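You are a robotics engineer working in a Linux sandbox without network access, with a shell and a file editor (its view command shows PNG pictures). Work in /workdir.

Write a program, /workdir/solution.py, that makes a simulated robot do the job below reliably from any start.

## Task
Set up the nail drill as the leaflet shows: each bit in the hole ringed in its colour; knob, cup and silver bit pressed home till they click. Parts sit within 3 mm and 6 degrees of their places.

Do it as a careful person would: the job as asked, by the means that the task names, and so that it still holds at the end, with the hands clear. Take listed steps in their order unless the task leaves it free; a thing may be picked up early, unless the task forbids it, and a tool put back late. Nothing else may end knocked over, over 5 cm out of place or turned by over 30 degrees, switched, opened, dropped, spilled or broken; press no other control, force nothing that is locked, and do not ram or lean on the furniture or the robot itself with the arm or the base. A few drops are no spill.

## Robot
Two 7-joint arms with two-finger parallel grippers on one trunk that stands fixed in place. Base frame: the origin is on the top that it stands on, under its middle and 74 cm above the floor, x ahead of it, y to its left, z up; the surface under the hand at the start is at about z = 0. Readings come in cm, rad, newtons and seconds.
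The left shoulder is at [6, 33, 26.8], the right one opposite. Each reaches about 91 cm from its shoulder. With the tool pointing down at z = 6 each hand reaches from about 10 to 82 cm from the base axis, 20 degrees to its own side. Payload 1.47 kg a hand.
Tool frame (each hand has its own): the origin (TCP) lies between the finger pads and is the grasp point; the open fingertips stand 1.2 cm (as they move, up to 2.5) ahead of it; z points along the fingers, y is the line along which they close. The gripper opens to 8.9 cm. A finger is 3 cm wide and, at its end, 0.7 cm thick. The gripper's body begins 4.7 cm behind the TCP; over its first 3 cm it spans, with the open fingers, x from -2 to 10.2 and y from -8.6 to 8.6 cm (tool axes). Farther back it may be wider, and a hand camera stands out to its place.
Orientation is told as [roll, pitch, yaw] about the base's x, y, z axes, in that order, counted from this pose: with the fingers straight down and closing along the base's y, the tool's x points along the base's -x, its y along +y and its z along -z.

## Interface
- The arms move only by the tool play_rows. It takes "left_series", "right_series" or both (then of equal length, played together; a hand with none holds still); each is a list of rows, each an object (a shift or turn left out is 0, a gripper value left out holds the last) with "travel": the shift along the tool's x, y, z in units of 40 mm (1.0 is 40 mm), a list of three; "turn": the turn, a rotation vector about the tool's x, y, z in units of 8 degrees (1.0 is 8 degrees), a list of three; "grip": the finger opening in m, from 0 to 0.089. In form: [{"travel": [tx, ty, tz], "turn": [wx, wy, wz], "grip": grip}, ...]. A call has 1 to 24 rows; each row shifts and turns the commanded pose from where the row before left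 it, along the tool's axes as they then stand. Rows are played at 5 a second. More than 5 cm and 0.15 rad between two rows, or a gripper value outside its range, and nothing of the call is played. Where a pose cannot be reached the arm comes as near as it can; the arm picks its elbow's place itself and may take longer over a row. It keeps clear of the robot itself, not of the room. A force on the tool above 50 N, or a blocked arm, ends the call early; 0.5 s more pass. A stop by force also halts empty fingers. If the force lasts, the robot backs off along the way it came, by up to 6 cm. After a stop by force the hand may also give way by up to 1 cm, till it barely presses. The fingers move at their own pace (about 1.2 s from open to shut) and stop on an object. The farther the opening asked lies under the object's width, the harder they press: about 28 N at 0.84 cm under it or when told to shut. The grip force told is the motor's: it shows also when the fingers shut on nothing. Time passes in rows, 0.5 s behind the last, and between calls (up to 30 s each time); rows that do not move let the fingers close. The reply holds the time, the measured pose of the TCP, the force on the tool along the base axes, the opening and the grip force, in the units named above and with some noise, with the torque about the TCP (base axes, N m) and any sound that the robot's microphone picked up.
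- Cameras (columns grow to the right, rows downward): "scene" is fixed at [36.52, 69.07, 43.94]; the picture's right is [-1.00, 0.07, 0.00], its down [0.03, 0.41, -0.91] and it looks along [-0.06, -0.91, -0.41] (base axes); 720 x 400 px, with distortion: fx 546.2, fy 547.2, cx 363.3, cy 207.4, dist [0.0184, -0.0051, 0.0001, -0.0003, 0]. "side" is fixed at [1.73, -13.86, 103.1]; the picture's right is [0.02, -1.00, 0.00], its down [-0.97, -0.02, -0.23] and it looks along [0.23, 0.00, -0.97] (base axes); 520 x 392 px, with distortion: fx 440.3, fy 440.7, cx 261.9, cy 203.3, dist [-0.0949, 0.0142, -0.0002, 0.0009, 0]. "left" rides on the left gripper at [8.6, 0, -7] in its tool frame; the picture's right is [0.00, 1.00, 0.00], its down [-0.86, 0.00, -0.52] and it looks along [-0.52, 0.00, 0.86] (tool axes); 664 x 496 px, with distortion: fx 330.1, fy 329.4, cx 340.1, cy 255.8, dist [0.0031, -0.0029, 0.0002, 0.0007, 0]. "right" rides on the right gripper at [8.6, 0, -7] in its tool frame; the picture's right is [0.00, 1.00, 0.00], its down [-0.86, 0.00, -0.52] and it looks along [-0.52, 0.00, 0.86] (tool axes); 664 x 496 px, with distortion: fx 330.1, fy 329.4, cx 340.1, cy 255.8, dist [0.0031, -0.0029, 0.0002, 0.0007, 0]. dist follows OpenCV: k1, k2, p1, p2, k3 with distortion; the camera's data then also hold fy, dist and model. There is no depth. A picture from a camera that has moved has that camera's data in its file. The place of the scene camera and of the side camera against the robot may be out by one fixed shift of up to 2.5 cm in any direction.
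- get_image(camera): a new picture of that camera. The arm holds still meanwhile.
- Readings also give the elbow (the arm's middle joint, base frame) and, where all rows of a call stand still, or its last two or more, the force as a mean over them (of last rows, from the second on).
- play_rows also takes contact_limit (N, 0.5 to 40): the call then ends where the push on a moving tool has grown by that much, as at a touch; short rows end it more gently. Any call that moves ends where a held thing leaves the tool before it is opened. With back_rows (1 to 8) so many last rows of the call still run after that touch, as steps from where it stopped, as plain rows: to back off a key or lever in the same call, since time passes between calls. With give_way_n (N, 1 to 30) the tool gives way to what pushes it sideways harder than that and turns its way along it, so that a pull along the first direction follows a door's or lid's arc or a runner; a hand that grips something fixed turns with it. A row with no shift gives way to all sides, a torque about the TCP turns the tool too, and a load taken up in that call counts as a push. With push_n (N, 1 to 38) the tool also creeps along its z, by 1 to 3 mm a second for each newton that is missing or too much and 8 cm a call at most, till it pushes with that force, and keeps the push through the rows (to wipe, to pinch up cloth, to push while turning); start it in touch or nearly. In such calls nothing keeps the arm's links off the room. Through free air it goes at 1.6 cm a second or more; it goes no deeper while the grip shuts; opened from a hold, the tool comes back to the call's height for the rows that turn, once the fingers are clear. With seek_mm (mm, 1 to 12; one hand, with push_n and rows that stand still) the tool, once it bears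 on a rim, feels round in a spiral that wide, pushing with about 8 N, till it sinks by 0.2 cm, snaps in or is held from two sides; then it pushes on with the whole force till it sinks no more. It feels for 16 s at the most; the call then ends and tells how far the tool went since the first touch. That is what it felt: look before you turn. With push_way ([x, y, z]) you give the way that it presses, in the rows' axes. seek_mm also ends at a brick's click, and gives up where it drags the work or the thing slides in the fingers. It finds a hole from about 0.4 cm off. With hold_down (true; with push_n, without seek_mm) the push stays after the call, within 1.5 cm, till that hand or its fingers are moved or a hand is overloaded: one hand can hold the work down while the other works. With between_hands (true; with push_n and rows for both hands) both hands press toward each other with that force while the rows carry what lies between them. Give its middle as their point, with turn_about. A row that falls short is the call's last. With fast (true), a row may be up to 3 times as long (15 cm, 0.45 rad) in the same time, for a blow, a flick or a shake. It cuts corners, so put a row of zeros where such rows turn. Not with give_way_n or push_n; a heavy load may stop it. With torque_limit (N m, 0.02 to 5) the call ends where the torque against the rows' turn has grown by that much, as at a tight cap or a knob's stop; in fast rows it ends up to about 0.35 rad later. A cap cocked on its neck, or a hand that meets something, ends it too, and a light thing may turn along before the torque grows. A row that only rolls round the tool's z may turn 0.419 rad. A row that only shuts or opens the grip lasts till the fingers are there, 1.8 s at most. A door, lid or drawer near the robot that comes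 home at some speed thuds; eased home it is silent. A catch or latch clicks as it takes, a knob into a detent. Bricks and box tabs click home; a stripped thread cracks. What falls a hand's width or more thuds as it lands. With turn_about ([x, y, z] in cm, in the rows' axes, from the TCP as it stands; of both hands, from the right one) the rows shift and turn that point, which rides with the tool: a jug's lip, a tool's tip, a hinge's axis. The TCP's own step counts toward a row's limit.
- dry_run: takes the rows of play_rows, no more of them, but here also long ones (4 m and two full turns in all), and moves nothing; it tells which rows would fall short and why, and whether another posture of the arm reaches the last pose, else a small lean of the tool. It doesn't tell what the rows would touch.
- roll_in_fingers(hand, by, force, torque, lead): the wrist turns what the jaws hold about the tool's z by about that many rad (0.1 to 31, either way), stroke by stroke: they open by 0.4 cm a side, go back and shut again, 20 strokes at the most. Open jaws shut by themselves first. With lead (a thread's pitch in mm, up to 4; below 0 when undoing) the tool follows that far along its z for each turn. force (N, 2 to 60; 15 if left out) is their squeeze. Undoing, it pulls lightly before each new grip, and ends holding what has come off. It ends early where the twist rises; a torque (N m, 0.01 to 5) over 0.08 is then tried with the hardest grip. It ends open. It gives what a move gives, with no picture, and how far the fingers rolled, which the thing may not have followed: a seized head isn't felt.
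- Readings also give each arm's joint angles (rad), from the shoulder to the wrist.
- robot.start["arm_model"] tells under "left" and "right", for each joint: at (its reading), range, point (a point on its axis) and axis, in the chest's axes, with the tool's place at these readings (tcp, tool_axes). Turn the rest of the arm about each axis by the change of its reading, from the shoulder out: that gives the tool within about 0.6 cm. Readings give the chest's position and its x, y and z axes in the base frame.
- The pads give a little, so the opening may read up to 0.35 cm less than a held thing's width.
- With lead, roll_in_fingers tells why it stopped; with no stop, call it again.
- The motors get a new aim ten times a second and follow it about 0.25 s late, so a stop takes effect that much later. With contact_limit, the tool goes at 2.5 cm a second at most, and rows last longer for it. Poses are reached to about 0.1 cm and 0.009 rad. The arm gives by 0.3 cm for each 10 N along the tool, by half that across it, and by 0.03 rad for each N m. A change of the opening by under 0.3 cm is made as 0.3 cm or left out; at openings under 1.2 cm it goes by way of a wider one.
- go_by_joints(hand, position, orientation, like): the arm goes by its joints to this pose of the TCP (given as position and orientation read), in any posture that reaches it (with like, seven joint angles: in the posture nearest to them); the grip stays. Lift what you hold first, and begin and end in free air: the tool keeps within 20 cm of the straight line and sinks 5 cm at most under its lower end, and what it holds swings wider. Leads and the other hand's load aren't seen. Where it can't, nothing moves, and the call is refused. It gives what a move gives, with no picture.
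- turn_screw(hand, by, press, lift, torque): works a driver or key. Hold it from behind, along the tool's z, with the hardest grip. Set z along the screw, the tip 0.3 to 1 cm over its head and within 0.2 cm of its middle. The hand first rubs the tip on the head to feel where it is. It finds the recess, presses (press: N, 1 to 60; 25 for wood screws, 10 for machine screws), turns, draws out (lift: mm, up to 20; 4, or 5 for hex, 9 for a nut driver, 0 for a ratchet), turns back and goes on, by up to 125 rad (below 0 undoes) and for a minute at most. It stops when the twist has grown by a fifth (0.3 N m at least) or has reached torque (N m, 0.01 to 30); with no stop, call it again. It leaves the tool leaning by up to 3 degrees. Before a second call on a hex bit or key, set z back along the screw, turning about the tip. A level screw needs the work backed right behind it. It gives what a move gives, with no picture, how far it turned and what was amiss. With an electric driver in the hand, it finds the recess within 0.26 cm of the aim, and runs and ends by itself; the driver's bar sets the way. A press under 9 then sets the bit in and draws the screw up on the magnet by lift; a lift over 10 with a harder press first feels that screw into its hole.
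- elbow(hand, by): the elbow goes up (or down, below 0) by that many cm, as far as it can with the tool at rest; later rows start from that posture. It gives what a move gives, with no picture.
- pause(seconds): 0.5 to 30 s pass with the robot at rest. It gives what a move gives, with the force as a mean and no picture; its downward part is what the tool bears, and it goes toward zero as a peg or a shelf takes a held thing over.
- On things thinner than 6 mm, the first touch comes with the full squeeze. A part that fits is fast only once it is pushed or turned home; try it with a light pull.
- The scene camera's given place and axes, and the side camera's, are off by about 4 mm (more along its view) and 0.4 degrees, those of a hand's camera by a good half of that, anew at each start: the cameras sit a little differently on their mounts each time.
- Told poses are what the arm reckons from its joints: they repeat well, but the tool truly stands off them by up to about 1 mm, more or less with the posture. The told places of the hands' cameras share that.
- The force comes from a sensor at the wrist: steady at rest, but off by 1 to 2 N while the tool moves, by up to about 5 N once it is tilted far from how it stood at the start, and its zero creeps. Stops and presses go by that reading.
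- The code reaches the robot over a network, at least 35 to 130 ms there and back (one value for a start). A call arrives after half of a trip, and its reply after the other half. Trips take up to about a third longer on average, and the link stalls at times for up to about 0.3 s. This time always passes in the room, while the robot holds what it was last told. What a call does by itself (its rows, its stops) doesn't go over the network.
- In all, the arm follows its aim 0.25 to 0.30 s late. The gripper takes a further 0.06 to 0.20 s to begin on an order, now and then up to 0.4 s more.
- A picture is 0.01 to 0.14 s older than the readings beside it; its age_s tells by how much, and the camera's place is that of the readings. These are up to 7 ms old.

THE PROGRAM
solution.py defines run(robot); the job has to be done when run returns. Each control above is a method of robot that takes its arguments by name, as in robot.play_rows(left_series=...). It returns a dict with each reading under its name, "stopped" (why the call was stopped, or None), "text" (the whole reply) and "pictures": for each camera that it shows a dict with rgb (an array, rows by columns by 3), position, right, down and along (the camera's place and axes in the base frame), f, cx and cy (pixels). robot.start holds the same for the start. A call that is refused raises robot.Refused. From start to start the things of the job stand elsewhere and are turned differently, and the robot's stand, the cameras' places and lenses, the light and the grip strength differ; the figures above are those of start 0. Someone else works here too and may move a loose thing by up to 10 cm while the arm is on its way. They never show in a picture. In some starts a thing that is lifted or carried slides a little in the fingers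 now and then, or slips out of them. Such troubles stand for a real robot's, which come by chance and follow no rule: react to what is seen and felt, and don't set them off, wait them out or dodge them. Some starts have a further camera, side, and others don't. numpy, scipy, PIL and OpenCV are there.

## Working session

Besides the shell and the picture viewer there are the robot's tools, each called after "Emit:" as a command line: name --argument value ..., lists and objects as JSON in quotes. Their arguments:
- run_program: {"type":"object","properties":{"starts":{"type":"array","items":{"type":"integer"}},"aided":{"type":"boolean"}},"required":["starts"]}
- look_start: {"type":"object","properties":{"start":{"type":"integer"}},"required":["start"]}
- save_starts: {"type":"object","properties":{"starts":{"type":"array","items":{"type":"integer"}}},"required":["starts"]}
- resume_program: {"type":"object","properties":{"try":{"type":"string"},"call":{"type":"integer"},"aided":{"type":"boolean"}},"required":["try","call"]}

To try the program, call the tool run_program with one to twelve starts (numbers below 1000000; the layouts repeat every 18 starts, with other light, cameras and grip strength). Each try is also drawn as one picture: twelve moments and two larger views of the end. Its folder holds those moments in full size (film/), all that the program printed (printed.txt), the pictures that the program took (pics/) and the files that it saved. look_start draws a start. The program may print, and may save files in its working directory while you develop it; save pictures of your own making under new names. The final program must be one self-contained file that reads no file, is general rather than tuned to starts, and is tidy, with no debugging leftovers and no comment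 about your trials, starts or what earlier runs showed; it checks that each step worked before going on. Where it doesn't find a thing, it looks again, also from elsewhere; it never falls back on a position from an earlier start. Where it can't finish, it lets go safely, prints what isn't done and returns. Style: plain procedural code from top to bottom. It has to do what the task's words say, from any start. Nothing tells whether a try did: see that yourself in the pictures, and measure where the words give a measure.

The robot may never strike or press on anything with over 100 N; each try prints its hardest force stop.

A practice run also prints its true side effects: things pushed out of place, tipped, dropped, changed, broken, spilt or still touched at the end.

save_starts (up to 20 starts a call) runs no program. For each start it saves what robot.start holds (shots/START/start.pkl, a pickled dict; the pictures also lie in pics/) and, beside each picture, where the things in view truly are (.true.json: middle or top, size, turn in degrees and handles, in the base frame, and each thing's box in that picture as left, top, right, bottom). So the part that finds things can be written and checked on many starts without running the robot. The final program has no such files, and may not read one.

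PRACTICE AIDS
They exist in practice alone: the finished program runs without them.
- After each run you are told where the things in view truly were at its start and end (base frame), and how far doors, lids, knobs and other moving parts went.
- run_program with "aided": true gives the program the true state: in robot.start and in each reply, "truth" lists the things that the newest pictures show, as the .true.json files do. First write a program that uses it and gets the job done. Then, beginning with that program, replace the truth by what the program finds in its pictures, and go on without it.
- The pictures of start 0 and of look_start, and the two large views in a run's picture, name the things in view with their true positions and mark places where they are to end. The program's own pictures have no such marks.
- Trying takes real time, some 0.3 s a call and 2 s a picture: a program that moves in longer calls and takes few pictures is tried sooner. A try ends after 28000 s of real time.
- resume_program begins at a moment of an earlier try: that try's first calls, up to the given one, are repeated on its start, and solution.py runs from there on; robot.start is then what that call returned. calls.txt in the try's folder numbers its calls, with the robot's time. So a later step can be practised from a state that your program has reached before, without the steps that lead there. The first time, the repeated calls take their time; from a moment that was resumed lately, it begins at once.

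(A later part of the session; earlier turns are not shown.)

View /workdir/v/m_side0.png

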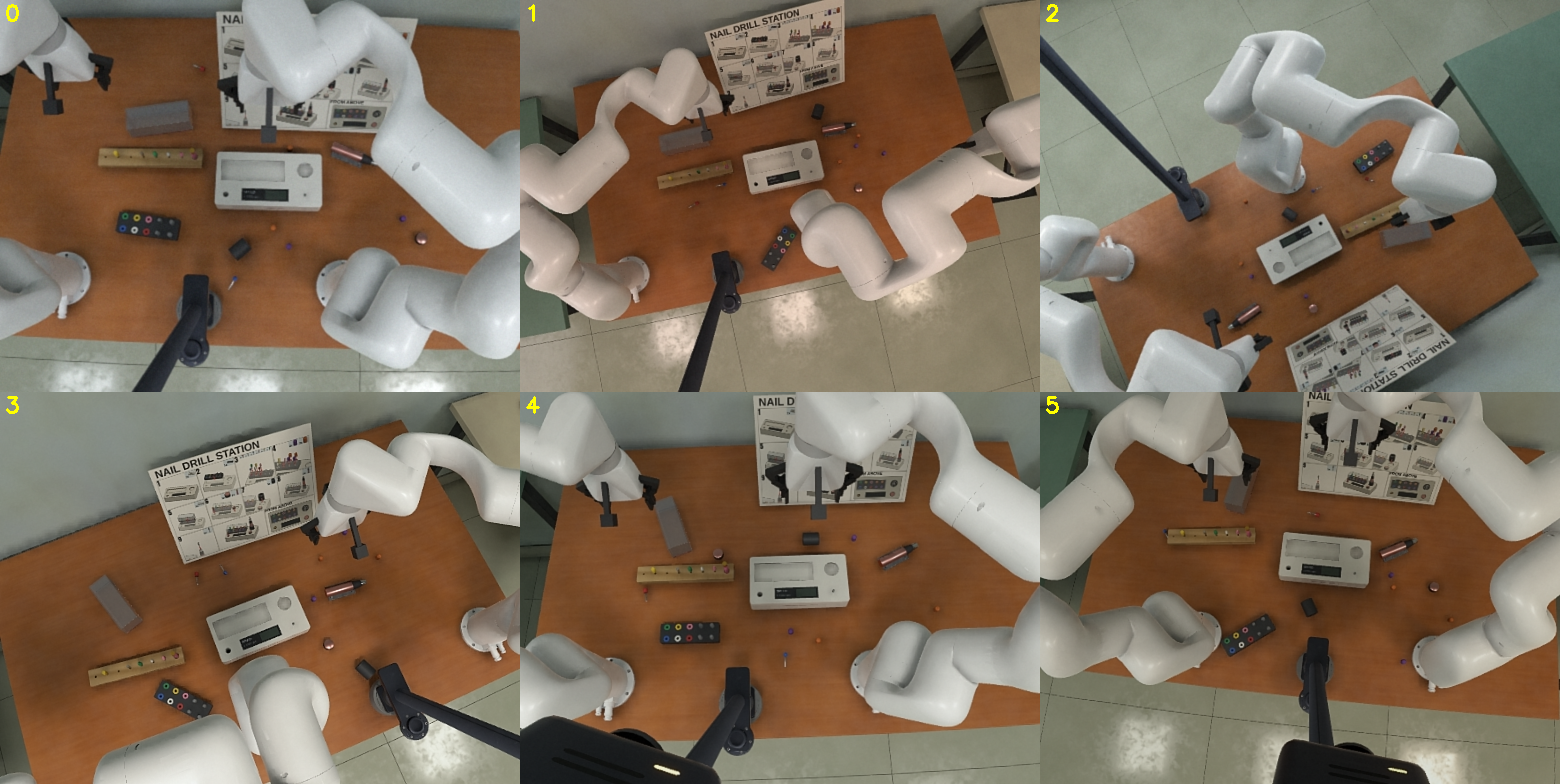

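View /workdir/v/m_side1.png

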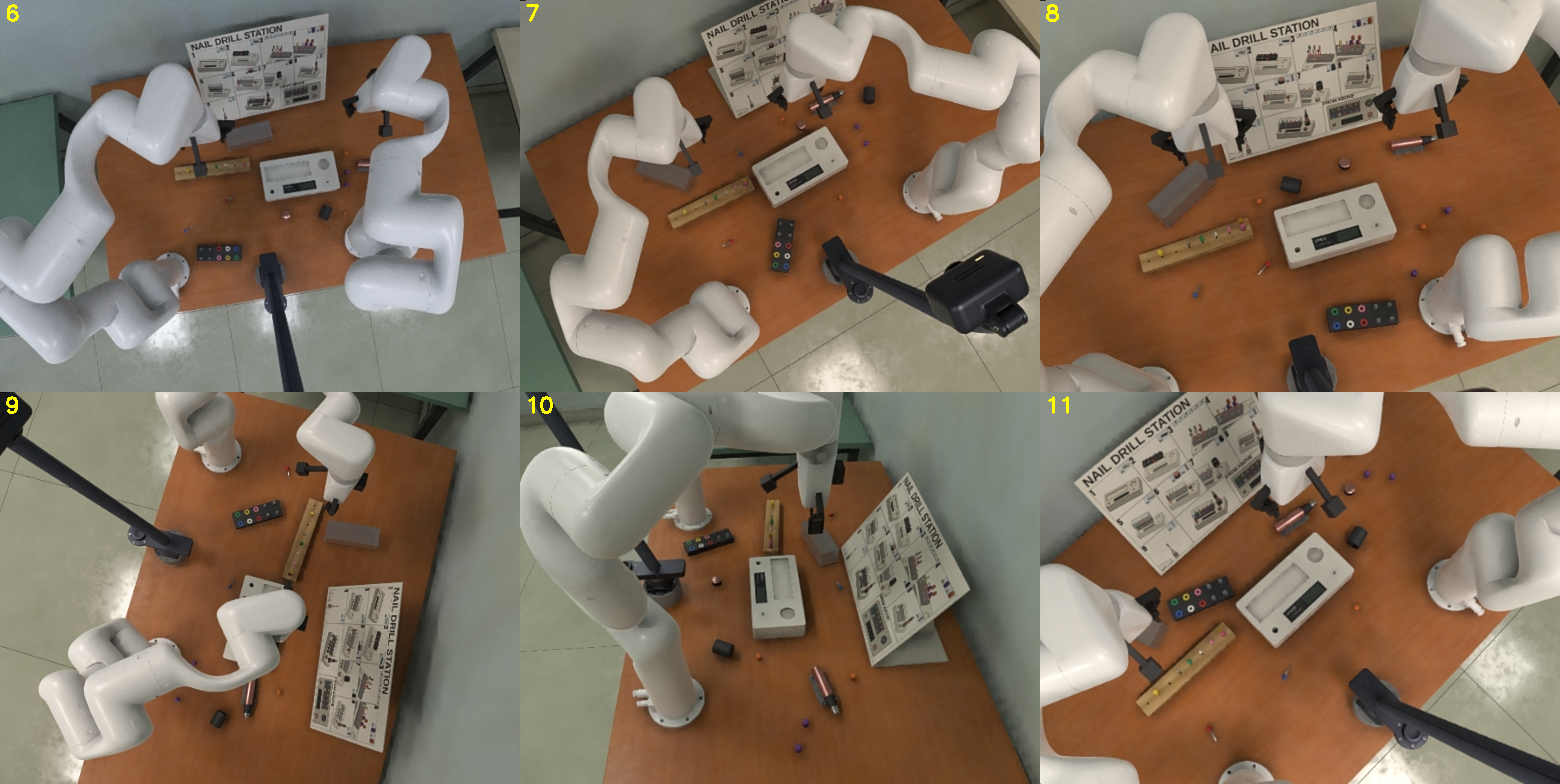

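View /workdir/v/m_side2.png

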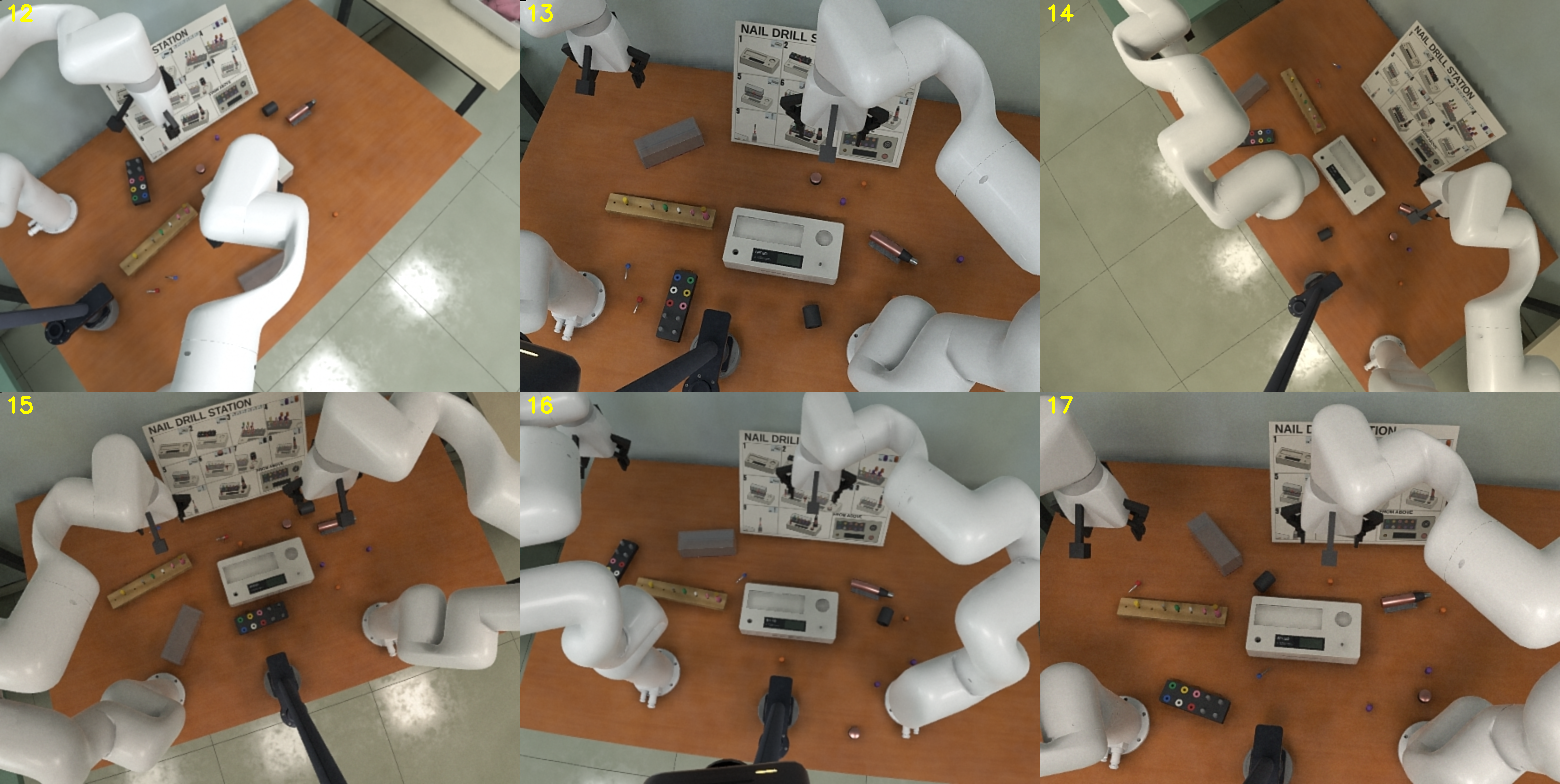

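View /workdir/v/m_scene2.png

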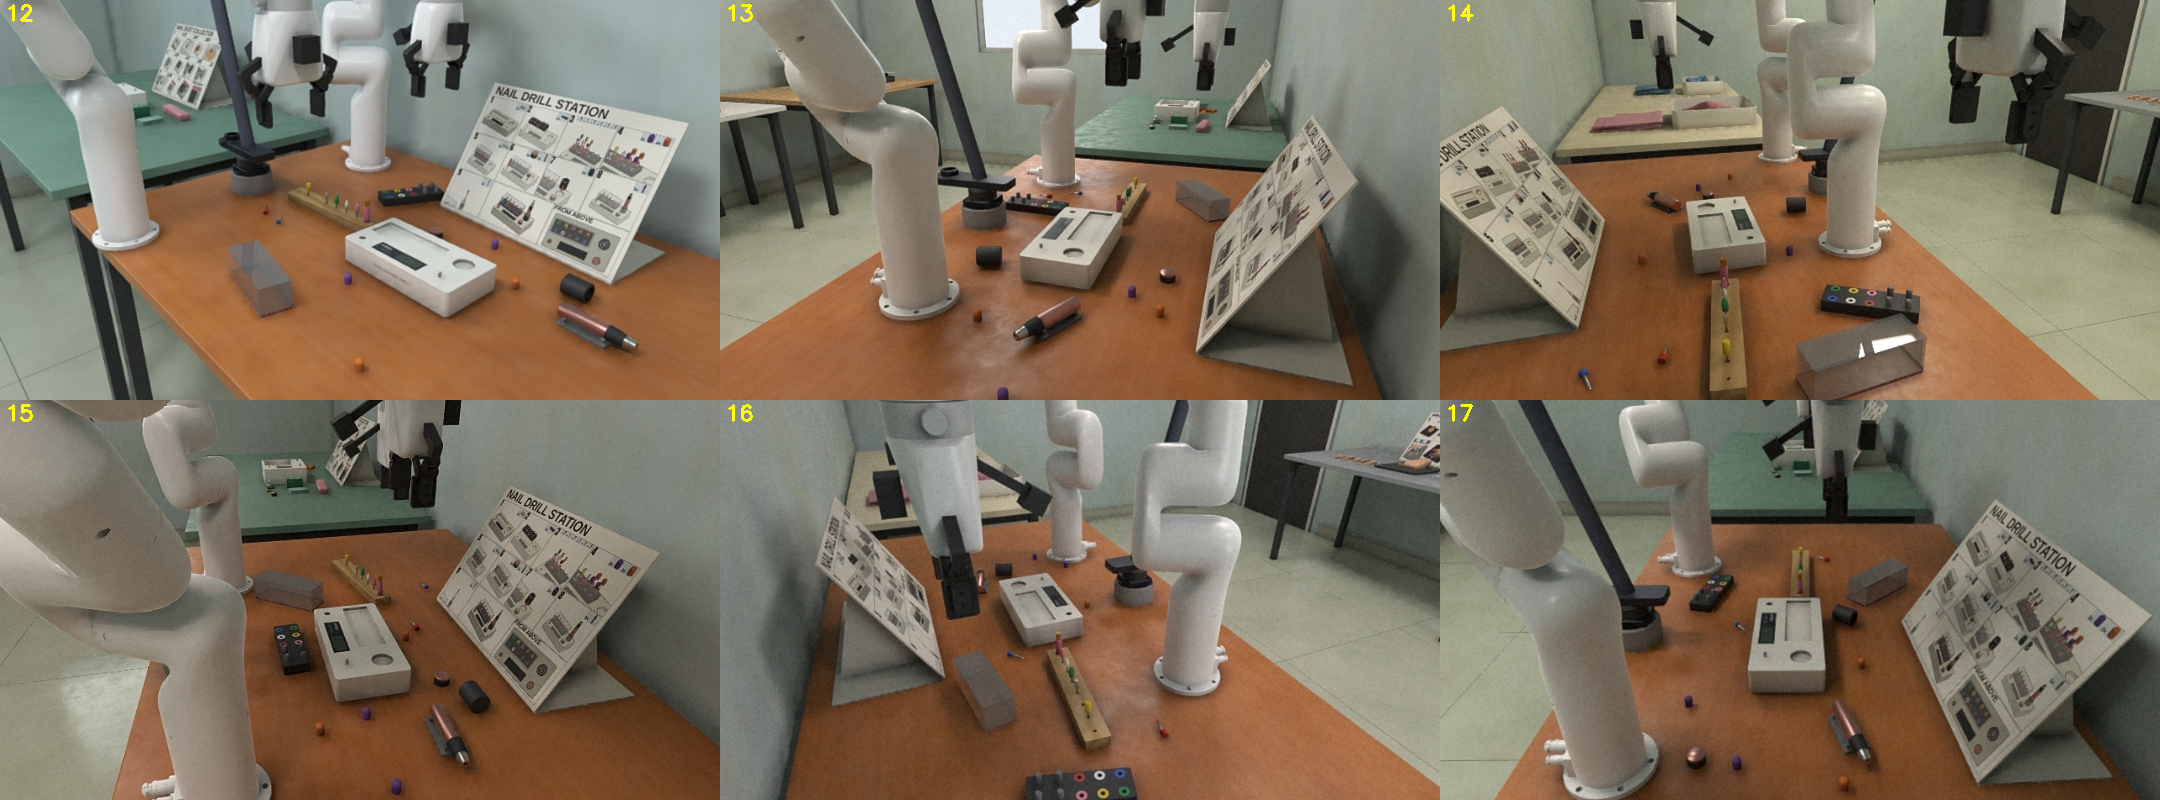

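Emit:
look_start --start 12

```text
clock: 0.0
left_position: [43.31, 16.27, 29.86]
left_orientation: [0.0, 0.0, -0.002]
left_contact_force: [0.0, 0.0, 0.0]
left_wrist_torque: [0.0, 0.0, 0.0]
left_width: 8.89
left_gripper_force: 0.0
left_joint angles: [0.695, -0.246, -0.244, 2.087, -0.061, 1.293, -2.669]
left_elbow: [5.11, 35.41, 56.49]
right_position: [43.16, -16.58, 30.13]
right_orientation: [-0.002, 0.0, 0.0]
right_contact_force: [0.0, 0.0, 0.0]
right_wrist_torque: [0.0, 0.0, 0.0]
right_width: 8.89
right_gripper_force: 0.1
right_joint angles: [1.443, -0.408, -0.862, 2.073, -0.314, 1.353, -2.449]
right_elbow: [8.9, -41.89, 55.12]
chest position: [-0.01, -0.0, 26.8]
chest axes: [[1.0, -0.0004, 0.0], [0.0004, 1.0, 0.0], [0.0, 0.0, 1.0]]
pictures: runs/002_start12/pics/000_scene.png, runs/002_start12/pics/000_right.png, runs/002_start12/pics/000_left.png, runs/002_start12/pics/000_side.png
```

View /workdir/runs/002_start12/pics/000_scene.png

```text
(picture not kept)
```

```bash
mkdir -p /workdir/dev; cd /workdir; cat > dev/base.py <<'E'
import time, pickle
import numpy as np, cv2
from scipy.spatial.transform import Rotation as Rot
R0 = np.diag([-1.0, 1.0, -1.0])
S = {}
def rotm(rpy): return Rot.from_euler('xyz', rpy).as_matrix() @ R0
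def pose(h): return np.array(S['r'][h+'_position'],float), rotm(S['r'][h+'_orientation'])
def rows_to(p,R,p1,R1,step=4.0,ang=0.13,grip=None):
    rv=Rot.from_matrix(R.T@R1).as_rotvec()
    n=max(1,int(np.ceil(max(np.linalg.norm(p1-p)/step,np.linalg.norm(rv)/ang))))
    rows=[]
    for i in range(n):
        Ri=R@Rot.from_rotvec(rv*i/n).as_matrix()
        r={'travel':list(map(float,Ri.T@(p1-p)/n/4)),'turn':list(map(float,rv/n/np.radians(8)))}
        if grip is not None: r['grip']=grip
        rows.append(r)
    return rows
def play(h,rows,**kw):
    for i in range(0,len(rows),24):
        t=time.time()
        S['r']=S['robot'].play_rows(**{h+'_series':rows[i:i+24]},**kw)
        if S['r']['stopped']: print('STOP',S['r']['stopped']); break
    return S['r']
def move(h,p1,R1=None,step=4.0,ang=0.13,grip=None,**kw):
    p,R=pose(h)
    if R1 is None: R1=R
    p1=np.array(p1,float)
    r=play(h,rows_to(p,R,p1,R1,step,ang,grip),**kw)
    p,R=pose(h)
    print('move',h,p1.round(2),'err',(p-p1).round(2),np.degrees(Rot.from_matrix(R@R1.T).as_rotvec()).round(2),'F',r[h+'_contact_force'],'w',r[h+'_width'],'t',r['clock'],list(r.get('pictures',{})))
    return r
CAMP=np.array([8.6,0,-7.0])
def cam_pose(c,along,down_hint):
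    a=np.array(along,float);a/=np.linalg.norm(a)
    d=np.array(down_hint,float);d-=a*(a@d);d/=np.linalg.norm(d)
    r=np.cross(d,a)
    Ct=np.array([[0,1,0],[-0.8558,0,-0.5173],[-0.5173,0,0.8558]]).T
    R=np.array([r,d,a]).T@Ct.T
    R=Rot.from_matrix(R).as_matrix()
    return np.array(c)-R@CAMP,R
def snap(h,name):
    r=S['robot'].get_image(camera=h)
    p=dict(r['pictures'][h])
    pickle.dump(p,open(name+'.pkl','wb'))
    cv2.imwrite(name+'.png',p['rgb'][:,:,::-1])
    return r
E
cat > dev/e1.py <<'E'
def run(robot):
    S['robot']=robot;S['r']=robot.start
    print(robot.start.get('truth'))
    h='right'
    r=move(h,[34,-14,32])
    print(r['text'])
    print(r.keys())
    n=np.array([0.82,0,-0.57])
    k=0
    for z in (18,8):
      for y in (-5,-17,-29):
        tgt=np.array([47+z*0.65,y,z])
        p,R=cam_pose(tgt-n*19,n,[0,0,1])
        move(h,p,R)
        r=snap(h,f'leaf{k}');k+=1
    print(r['text'],r.keys())
E
cat dev/base.py dev/e1.py > solution.py
python3 - <<'E'
import pickle,numpy as np
s=pickle.load(open('/workdir/shots/0/start.pkl','rb'))
def ray(p,u,v):
    d=p['right']*(u-p['cx'])/p['f']+p['down']*(v-p['cy'])/p['fy']+p['along'];return p['position'],d/np.linalg.norm(d)
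def tri(rs):
    A=sum(np.eye(3)-np.outer(d,d) for o,d in rs);b=sum((np.eye(3)-np.outer(d,d))@o for o,d in rs);return np.linalg.solve(A,b)
P=s['pictures']
print(tri([ray(P['right'],430,215),ray(P['left'],134,180)]))
o,d=ray(P['right'],100,214);print(o-d*o[2]/d[2])
print(tri([ray(P['scene'],144,119),ray(P['side'],217,12)]))
E
```

```text
[45.04685564 -2.94228393  0.64492222]
[ 45.2876452 -45.5277443   0.       ]
[60.40718534 -3.41262908 24.50436655]
```

```bash
cd /workdir; cat > dev/e1.py <<'E'
def run(robot):
    S['robot']=robot;S['r']=robot.start
    print(robot.start.get('truth'))
    h='right'
    r=move(h,[34,-14,32])
    print(r['text'])
    print(r.keys())
    n=np.array([0.84,0,-0.54])
    k=0
    for z in (16,6):
      for y in ((-11,-24,-37) if z>10 else (-37,-24,-11)):
        tgt=np.array([45+z*0.64,y,z])
        p,R=cam_pose(tgt-n*17,n,[0,0,1])
        move(h,p,R)
        r=snap(h,f'leaf{k}');k+=1
    print(r['text'],r.keys())
E
cat dev/base.py dev/e1.py > solution.py
```

```text
(no output)
```

Emit:
run_program --starts '[0]' --aided true

```text
start 0: the program ran to its end; ended at 10 s after 13 calls; force stops 0; side effects: none; picture: runs/003_start0/film.png
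truly, at the start (base frame, cm): bit block middle [19.1, 13.6, 1.7], turned -96.0 degrees; green bullet bit middle [36.4, 12.8, 3.0], turned 91.0 degrees; yellow barrel bit middle [36.2, 22.4, 2.8], turned 91.0 degrees; pink cone bit middle [36.5, 6.4, 2.8], turned 91.0 degrees; blue ball bit middle [6.2, -7.1, 0.4], turned 63.0 degrees; white flame bit middle [36.4, 9.6, 2.8], turned 91.0 degrees; red drum bit middle [62.1, 4.4, 0.6], turned -24.0 degrees; wire brush middle [36.5, 3.3, 3.7], turned 91.0 degrees; orange sanding sleeve middle [39.8, -20.1, 1.0], turned 155.0 degrees; orange sanding sleeve middle [19.6, -16.3, 1.0], turned 48.0 degrees; purple sanding sleeve middle [15.2, -20.1, 1.0], turned 161.0 degrees; purple sanding sleeve middle [22.6, -47.7, 1.0], turned 38.0 degrees; clear hood middle [46.0, 12.8, 2.8], turned -81.0 degrees; drill handpiece middle [38.2, -36.1, 1.8], turned -21.0 degrees; speed knob middle [17.9, -52.0, 0.9], turned 120.0 degrees; charging cup middle [14.1, -8.6, 1.8], turned -48.0 degrees
truly, at the end (base frame, cm): bit block middle [19.1, 13.6, 1.7], turned -96.0 degrees; green bullet bit middle [36.4, 12.8, 3.0], turned 91.0 degrees; yellow barrel bit middle [36.2, 22.4, 2.8], turned 91.0 degrees; pink cone bit middle [36.5, 6.4, 2.8], turned 91.0 degrees; blue ball bit middle [6.2, -7.1, 0.4], turned 63.0 degrees; white flame bit middle [36.4, 9.6, 2.8], turned 91.0 degrees; red drum bit middle [62.1, 4.4, 0.6], turned -24.0 degrees; wire brush middle [36.5, 3.3, 3.7], turned 91.0 degrees; orange sanding sleeve middle [39.8, -20.1, 1.0], turned 155.0 degrees; orange sanding sleeve middle [19.6, -16.3, 1.0], turned 48.0 degrees; purple sanding sleeve middle [15.2, -20.1, 1.0], turned 161.0 degrees; purple sanding sleeve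 middle [22.6, -47.7, 1.0], turned 38.0 degrees; clear hood middle [46.0, 12.8, 2.8], turned -81.0 degrees; drill handpiece middle [38.2, -36.1, 1.8], turned -21.0 degrees; speed knob middle [17.9, -52.0, 0.9], turned 120.0 degrees; charging cup middle [14.1, -8.6, 1.8], turned -48.0 degrees
': [0.0, 5.5]}, {'name': 'drill handpiece', 'centre': [38.2, -36.1, 1.8], 'size': [2.4, 2.4, 12.0], 'yaw': -21.0, 'tilt': 90, 'foot_top_z': [0.4, 3.2]}, {'name': 'speed knob', 'centre': [17.9, -52.0, 0.9], 'size': [2.8, 2.8, 1.7], 'yaw': 120.0, 'tilt': 0, 'foot_top_z': [0.0, 1.7]}, {'name': 'charging cup', 'centre': [14.1, -8.6, 1.8], 'size': [3.6, 3.6, 4.4], 'yaw': -48.0, 'tilt': 90, 'foot_top_z': [0.0, 3.6]}]
move right [ 34. -14.  32.] err [-0.03  0.   -0.02] [ 0.   -0.11 -0.  ] F [0.0, 0.0, -0.1] w 8.87 t 0.9 []
clock: 0.9
left_position: [41.12, 21.28, 31.11]
left_orientation: [0.0, 0.0, 0.001]
left_contact_force: [-0.2, 0.0, 0.0]
left_wrist_torque: [-0.01, -0.02, 0.0]
left_width: 8.87
left_gripper_force: 0.1
left_joint angles: [0.656, -0.387, -0.278, 2.168, -0.106, 1.347, -2.717]
left_elbow: [1.79, 38.0, 55.8]
right_position: [33.97, -14.0, 31.98]
right_orientation: [0.002, -0.004, 0.0]
right_contact_force: [0.0, 0.0, -0.1]
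right_wrist_torque: [0.0, 0.01, 0.01]
right_width: 8.87
right_gripper_force: 0.1
right_joint angles: [1.073, -0.525, -0.367, 2.231, -0.185, 1.407, -2.36]
right_elbow: [2.7, -43.11, 54.6]
right joints allow a turn about the tool's z of: [6.283, -1.92]
chest position: [-0.01, -0.01, 26.8]
chest axes: [[1.0, 0.0, 0.0], [0.0, 1.0, 0.0], [0.0, 0.0, 1.0]]
dict_keys(['stopped', 'text', 'clock', 'left_position', 'left_orientation', 'left_contact_force', 'left_wrist_torque', 'left_width', 'left_gripper_force', 'left_joint angles', 'left_elbow', 'right_position', 'right_orientation', 'right_contact_force', 'right_wrist_torque', 'right_width', 'right_gripper_force', 'right_joint angles', 'right_elbow', "right joints allow a turn about the tool's z of", 'chest position', 'chest axes', 'truth', 'pictures'])
move right [ 51.76 -11.    22.68] err [-0.09 -0.08 -0.03] [-0.15  0.5  -0.3 ] F [-0.8, -1.5, -2.0] w 8.87 t 2.7 []
move right [ 51.76 -24.    22.68] err [ 0.13  0.03 -0.02] [ 0.36 -0.36  0.35] F [-0.7, -1.5, -1.7] w 8.87 t 4.2 []
move right [ 51.76 -37.    22.68] err [0.01 0.   0.05] [-0.1   0.1  -0.16] F [-0.7, -1.5, -1.7] w 8.87 t 5.7 []
move right [ 45.36 -37.    12.68] err [-0.01 -0.06  0.03] [-0.15  0.04 -0.19] F [-0.6, -1.6, -1.5] w 8.87 t 7.0 []
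move right [ 45.36 -24.    12.68] err [-0.06  0.06 -0.02] [-0.21  0.1   0.19] F [-0.9, -1.4, -1.5] w 8.87 t 8.4 []
move right [ 45.36 -11.    12.68] err [0.03 0.04 0.06] [ 0.36 -0.47  0.18] F [-0.4, -1.4, -1.6] w 8.87 t 9.9 []
taken dict_keys(['stopped', 'text', 'taken', 'truth', 'pictures'])
```

```bash
cd /workdir; ls runs/003_start0 runs/003_start0/*/; cat runs/003_start0/calls.txt; cd runs/003_start0; python3 -c "
import cv2,numpy as np,glob
fs=sorted(glob.glob('**/leaf*.png',recursive=True));print(fs)
for i,f in enumerate(fs):
    im=cv2.imread(f)[::-1,::-1]
    cv2.imwrite(f'/workdir/v/leaf{i}.png',cv2.resize(im,None,fx=2,fy=2,interpolation=cv2.INTER_CUBIC))
"
```

```text
runs/003_start0:
calls.txt
film
film.png
leaf0.pkl
leaf0.png
leaf1.pkl
leaf1.png
leaf2.pkl
leaf2.png
leaf3.pkl
leaf3.png
leaf4.pkl
leaf4.png
leaf5.pkl
leaf5.png
pics
printed.txt
solution.py

runs/003_start0/film/:
00_0s.png
01_0s.png
02_0s.png
03_6s.png
04_6s.png
05_6s.png
06_6s.png
07_6s.png
08_6s.png
09_10s.png
10_10s.png
11_10s.png

runs/003_start0/pics/:
000_left.json
000_left.png
000_right.json
000_right.png
000_scene.json
000_scene.png
000_side.json
000_side.png
003_right.json
003_right.png
005_right.json
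005_right.png
008_right.json
008_right.png
010_right.json
010_right.png
012_right.json
012_right.png
014_right.json
014_right.png
1 0.9 s play_rows
2 2.7 s play_rows
3 2.8 s get_image
4 4.2 s play_rows
5 4.2 s get_image
6 5.7 s play_rows
7 5.7 s get_image
8 7.0 s play_rows
9 7.0 s get_image
10 8.4 s play_rows
11 8.5 s get_image
12 9.9 s play_rows
13 10.0 s get_image
['leaf0.png', 'leaf1.png', 'leaf2.png', 'leaf3.png', 'leaf4.png', 'leaf5.png']
```

View /workdir/v/leaf0.png

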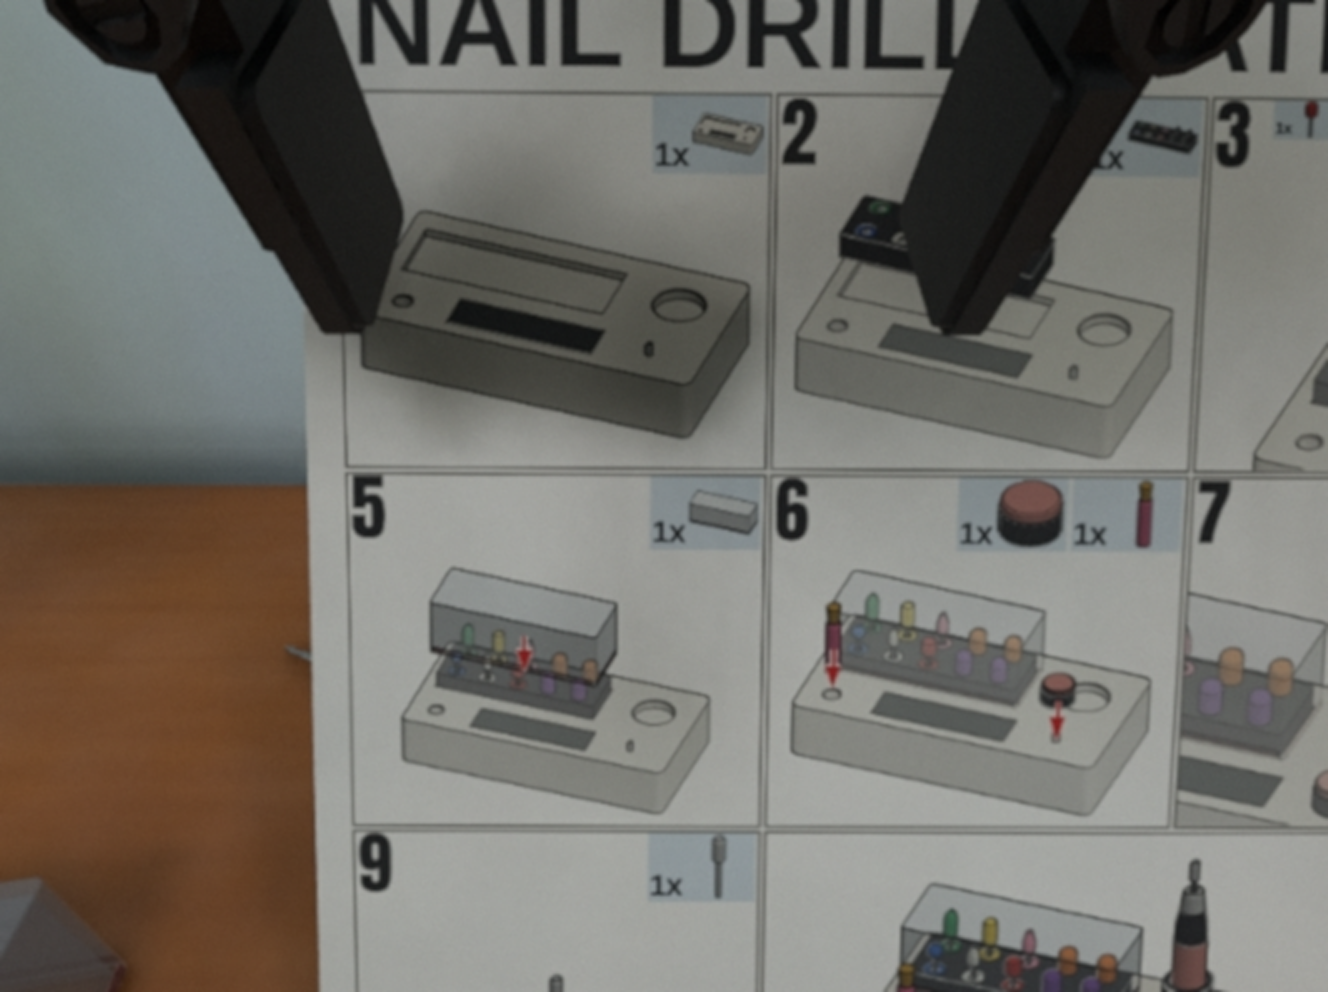

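View /workdir/v/leaf2.png

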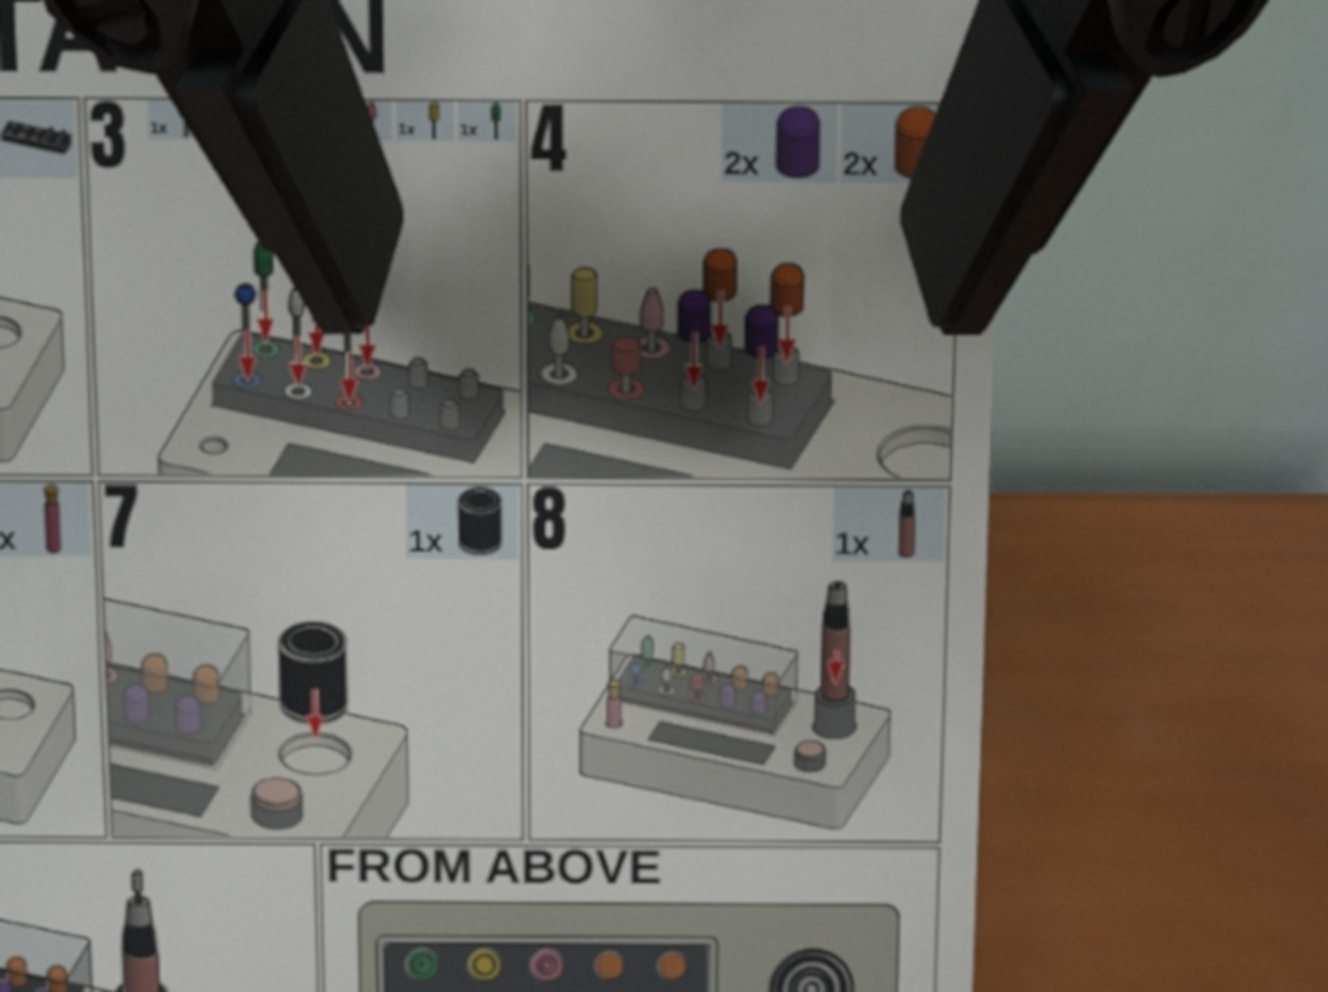

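View /workdir/v/leaf4.png

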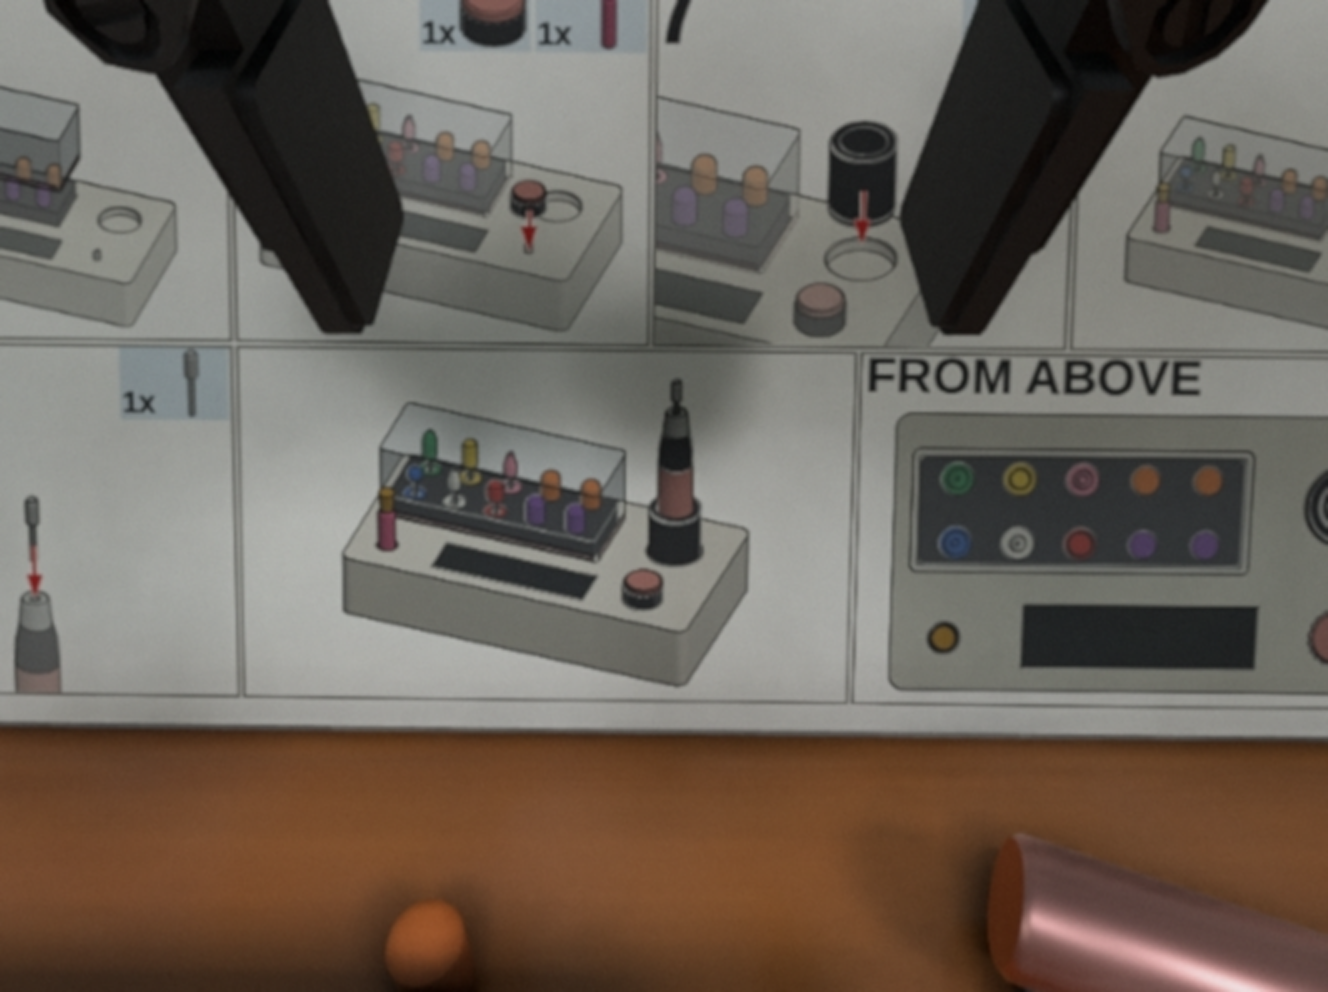

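```bash
cd /workdir; cat >> dev/base.py <<'E'
def view(h,tgt,dist,el,az,name,up=6):
    # camera looks along azimuth az (deg), el below the horizon
    e,a=np.radians(el),np.radians(az)
    n=np.array([np.cos(e)*np.cos(a),np.cos(e)*np.sin(a),-np.sin(e)])
    dn=np.array([np.sin(e)*np.cos(a),np.sin(e)*np.sin(a),np.cos(e)])
    p,R=cam_pose(np.array(tgt,float)-n*dist,n,dn)
    p0,_=pose(h)
    if up:
        z=max(p0[2],p[2],12)+up*0
        if z>p0[2]+0.5: move(h,[p0[0],p0[1],z])
        move(h,[p[0],p[1],z],R)
    move(h,p,R)
    snap(h,name)
E
cat > dev/e2.py <<'E'
def run(robot):
    S['robot']=robot;S['r']=robot.start
    h='right'
    view(h,[30,-13,5],22,85,0,'base_top')
    view(h,[30,-13,5],22,59,0,'base_a')
    view(h,[27,-22,5],14,59,0,'base_b')
    view(h,[27,-22,5],15,45,60,'base_c')
    view(h,[27,-4,5],14,59,0,'base_d')
    view(h,[38,-36,2],17,80,0,'hp_top')
    view(h,[38,-36,2],16,50,0,'hp_a')
    view(h,[36,-41,2],15,40,70,'hp_b')
    view(h,[38,-33,2],15,45,-90,'hp_c')
    view(h,[18,-52,1],13,60,-50,'knob_a')
    view(h,[22.6,-47.7,1],13,50,-50,'sleeve_a')
    move(h,[30,-30,20],rotm([0,0,0]))
    view(h,[14.1,-8.6,2],14,55,130,'cup_a')
    view(h,[14.1,-8.6,2],14,70,90,'cup_b')
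    move(h,[30,-30,25],rotm([0,0,0]))
    h='left'
    view(h,[36.4,12.8,3],20,80,0,'rack_top')
    view(h,[36.4,8,3],15,40,0,'rack_a')
    view(h,[36.4,19,3],15,40,0,'rack_b')
    view(h,[46,12.8,3],20,55,0,'hood_a')
    view(h,[46,12.8,3],20,55,-60,'hood_b')
    view(h,[62.1,4.4,0.6],14,60,-40,'red_a')
    view(h,[19.1,13.6,2],17,85,0,'block_top')
    view(h,[19.1,13.6,2],16,50,-90,'block_a')
    view(h,[19.1,13.6,2],16,50,-170,'block_b')
E
cat dev/base.py dev/e2.py > solution.py
```

```text
(no output)
```

Emit:
run_program --starts '[0]' --aided true

```text
start 0: the program ran to its end; ended at 90 s after 80 calls; force stops 0; side effects: none; picture: runs/004_start0/film.png
truly, at the start (base frame, cm): bit block middle [19.1, 13.6, 1.7], turned -96.0 degrees; green bullet bit middle [36.4, 12.8, 3.0], turned 91.0 degrees; yellow barrel bit middle [36.2, 22.4, 2.8], turned 91.0 degrees; pink cone bit middle [36.5, 6.4, 2.8], turned 91.0 degrees; blue ball bit middle [6.2, -7.1, 0.4], turned 63.0 degrees; white flame bit middle [36.4, 9.6, 2.8], turned 91.0 degrees; red drum bit middle [62.1, 4.4, 0.6], turned -24.0 degrees; wire brush middle [36.5, 3.3, 3.7], turned 91.0 degrees; orange sanding sleeve middle [39.8, -20.1, 1.0], turned 155.0 degrees; orange sanding sleeve middle [19.6, -16.3, 1.0], turned 48.0 degrees; purple sanding sleeve middle [15.2, -20.1, 1.0], turned 161.0 degrees; purple sanding sleeve middle [22.6, -47.7, 1.0], turned 38.0 degrees; clear hood middle [46.0, 12.8, 2.8], turned -81.0 degrees; drill handpiece middle [38.2, -36.1, 1.8], turned -21.0 degrees; speed knob middle [17.9, -52.0, 0.9], turned 120.0 degrees; charging cup middle [14.1, -8.6, 1.8], turned -48.0 degrees
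truly, at the end (base frame, cm): bit block middle [19.1, 13.6, 1.7], turned -96.0 degrees; green bullet bit middle [36.4, 12.8, 3.0], turned 91.0 degrees; yellow barrel bit middle [36.2, 22.4, 2.8], turned 91.0 degrees; pink cone bit middle [36.5, 6.4, 2.8], turned 91.0 degrees; blue ball bit middle [6.2, -7.1, 0.4], turned 63.0 degrees; white flame bit middle [36.4, 9.6, 2.8], turned 91.0 degrees; red drum bit middle [62.1, 4.4, 0.6], turned -24.0 degrees; wire brush middle [36.5, 3.3, 3.7], turned 91.0 degrees; orange sanding sleeve middle [39.8, -20.1, 1.0], turned 155.0 degrees; orange sanding sleeve middle [19.6, -16.3, 1.0], turned 48.0 degrees; purple sanding sleeve middle [15.2, -20.1, 1.0], turned 161.0 degrees; purple sanding sleeve middle [22.6, -47.7, 1.0], turned 38.0 degrees; clear hood middle [46.0, 12.8, 2.8], turned -81.0 degrees; drill handpiece middle [38.2, -36.1, 1.8], turned -21.0 degrees; speed knob middle [17.9, -52.0, 0.9], turned 120.0 degrees; charging cup middle [14.1, -8.6, 1.8], turned -48.0 degrees
1.11] err [ 0.01 -0.04  0.1 ] [-0.   -0.18 -0.29] F [-0.7, 0.2, -0.4] w 8.87 t 55.9 []
move left [38.42 12.8  13.06] err [-0.05  0.08 -0.11] [-0.    0.05  0.29] F [-0.6, -0.1, -0.4] w 8.87 t 57.6 []
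move left [35.31  8.   12.95] err [ 0.   -0.03 -0.01] [0.   0.17 0.  ] F [0.7, -0.1, -0.2] w 8.87 t 59.5 []
move left [35.31  8.    8.8 ] err [0.02 0.01 0.06] [0.   0.23 0.  ] F [0.7, -0.2, -0.1] w 8.87 t 60.6 []
move left [35.33  8.01 12.  ] err [-0.01 -0.04  0.03] [-0.11 -0.   -0.04] F [0.6, -0.6, 0.0] w 8.87 t 61.6 []
move left [35.31 19.   12.  ] err [-0.01 -0.05 -0.06] [-0.11 -0.23 -0.04] F [0.7, -0.5, 0.0] w 8.87 t 63.5 []
move left [35.31 19.    8.8 ] err [-0.01  0.    0.02] [ 0.22 -0.06 -0.04] F [0.6, -0.5, -0.1] w 8.87 t 64.4 []
move left [35.3  19.   12.98] err [ 0.01  0.13 -0.03] [0. 0. 0.] F [0.8, -0.3, -0.2] w 8.87 t 66.3 []
move left [43.58 12.8  12.98] err [ 0.   -0.04 -0.01] [0.   0.07 0.  ] F [0.0, -0.2, -0.2] w 8.87 t 67.6 []
move left [43.58 12.8  12.98] err [-0.02 -0.02 -0.01] [ 0.   -0.05  0.  ] F [0.0, -0.1, -0.1] w 8.87 t 68.4 []
move left [44.79 14.9  12.98] err [0.01 0.09 0.03] [ 0.12 -0.07 -0.21] F [0.0, -0.1, -0.1] w 8.87 t 72.7 []
move left [44.79 14.9  12.98] err [ 0.   -0.03  0.04] [-0.42 -0.05  0.51] F [0.0, -0.4, -0.1] w 8.87 t 73.5 []
move left [63.22  3.46 13.02] err [-0.04  0.03 -0.01] [ 0.23  0.1  -0.17] F [0.1, 0.1, 0.3] w 8.87 t 76.2 []
move left [63.22  3.46  5.55] err [-0.03 -0.   -0.05] [ 0.32  0.02 -0.17] F [-0.2, 0.0, 0.3] w 8.87 t 77.2 []
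move left [63.19  3.46 12.  ] err [-0.05  0.   -0.05] [-0.04 -0.04  0.  ] F [0.1, 0.1, -0.2] w 8.87 t 78.3 []
move left [22.25 13.6  12.  ] err [ 0.03 -0.09 -0.03] [-0.46  0.03  0.11] F [-0.7, -0.3, -0.7] w 8.87 t 81.8 []
move left [22.25 13.6   8.86] err [-0.07 -0.02 -0.01] [0.15 0.15 0.15] F [-0.7, 0.0, -0.5] w 8.87 t 82.7 []
move left [22.18 13.58 12.  ] err [0.07 0.04 0.02] [-0.15 -0.29  0.02] F [-0.6, -0.4, -0.7] w 8.87 t 83.5 []
move left [19.1  14.31 12.  ] err [ 0.03 -0.03  0.03] [ 0.14  0.17 -0.32] F [-0.1, -0.5, -0.3] w 8.87 t 86.7 []
move left [19.1  14.31  8.66] err [-0.03 -0.    0.01] [ 0.25 -0.11  0.12] F [-0.1, -0.6, -0.2] w 8.87 t 87.5 []
move left [19.07 14.31 12.  ] err [ 0.02  0.04 -0.03] [-0.17 -0.28  0.04] F [0.1, -0.3, -0.3] w 8.87 t 88.4 []
move left [19.8  13.72 12.  ] err [-0.71  0.35  0.03] [ 0.18 -0.37 66.71] F [-0.1, -0.4, -0.5] w 8.87 t 89.6 []
move left [19.8  13.72  8.66] err [-0.72  0.28  3.38] [ 0.22 -0.41 66.25] F [-0.1, -0.6, -0.6] w 8.87 t 90.4 []
```

```bash
cd /workdir; cat > dev/mont.py <<'E'
import sys,cv2,numpy as np
# mont.py out cols scale files...
out=sys.argv[1];c=int(sys.argv[2]);s=float(sys.argv[3]);fs=sys.argv[4:]
ims=[]
for f in fs:
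    im=cv2.imread(f)
    im=np.clip(255*(im/255.)**0.75,0,255).astype(np.uint8)
    im=cv2.resize(im,None,fx=s,fy=s,interpolation=cv2.INTER_CUBIC if s>1 else cv2.INTER_AREA)
    cv2.putText(im,f.split('/')[-1][:-4],(4,14),0,0.5,(0,255,255),1);ims.append(im)
H=max(i.shape[0] for i in ims);W=max(i.shape[1] for i in ims)
ims=[np.pad(i,((0,H-i.shape[0]),(0,W-i.shape[1]),(0,0))) for i in ims]
while len(ims)%c: ims.append(ims[0]*0)
cv2.imwrite(out,np.vstack([np.hstack(ims[i:i+c]) for i in range(0,len(ims),c)]))
E
cd runs/004_start0; python3 ../../dev/mont.py ../../v/a.png 3 1 base_top.png base_a.png base_b.png base_c.png base_d.png hp_top.png;  python3 ../../dev/mont.py ../../v/b.png 3 1 hp_a.png hp_b.png hp_c.png knob_a.png sleeve_a.png cup_a.png; python3 ../../dev/mont.py ../../v/c.png 3 1 rack_top.png rack_a.png rack_b.png hood_a.png hood_b.png red_a.png;  python3 ../../dev/mont.py ../../v/d.png 3 1 block_top.png block_a.png cup_b.png; grep -n -B1 -A1 STOP printed.txt
```

```text
(no output)
```

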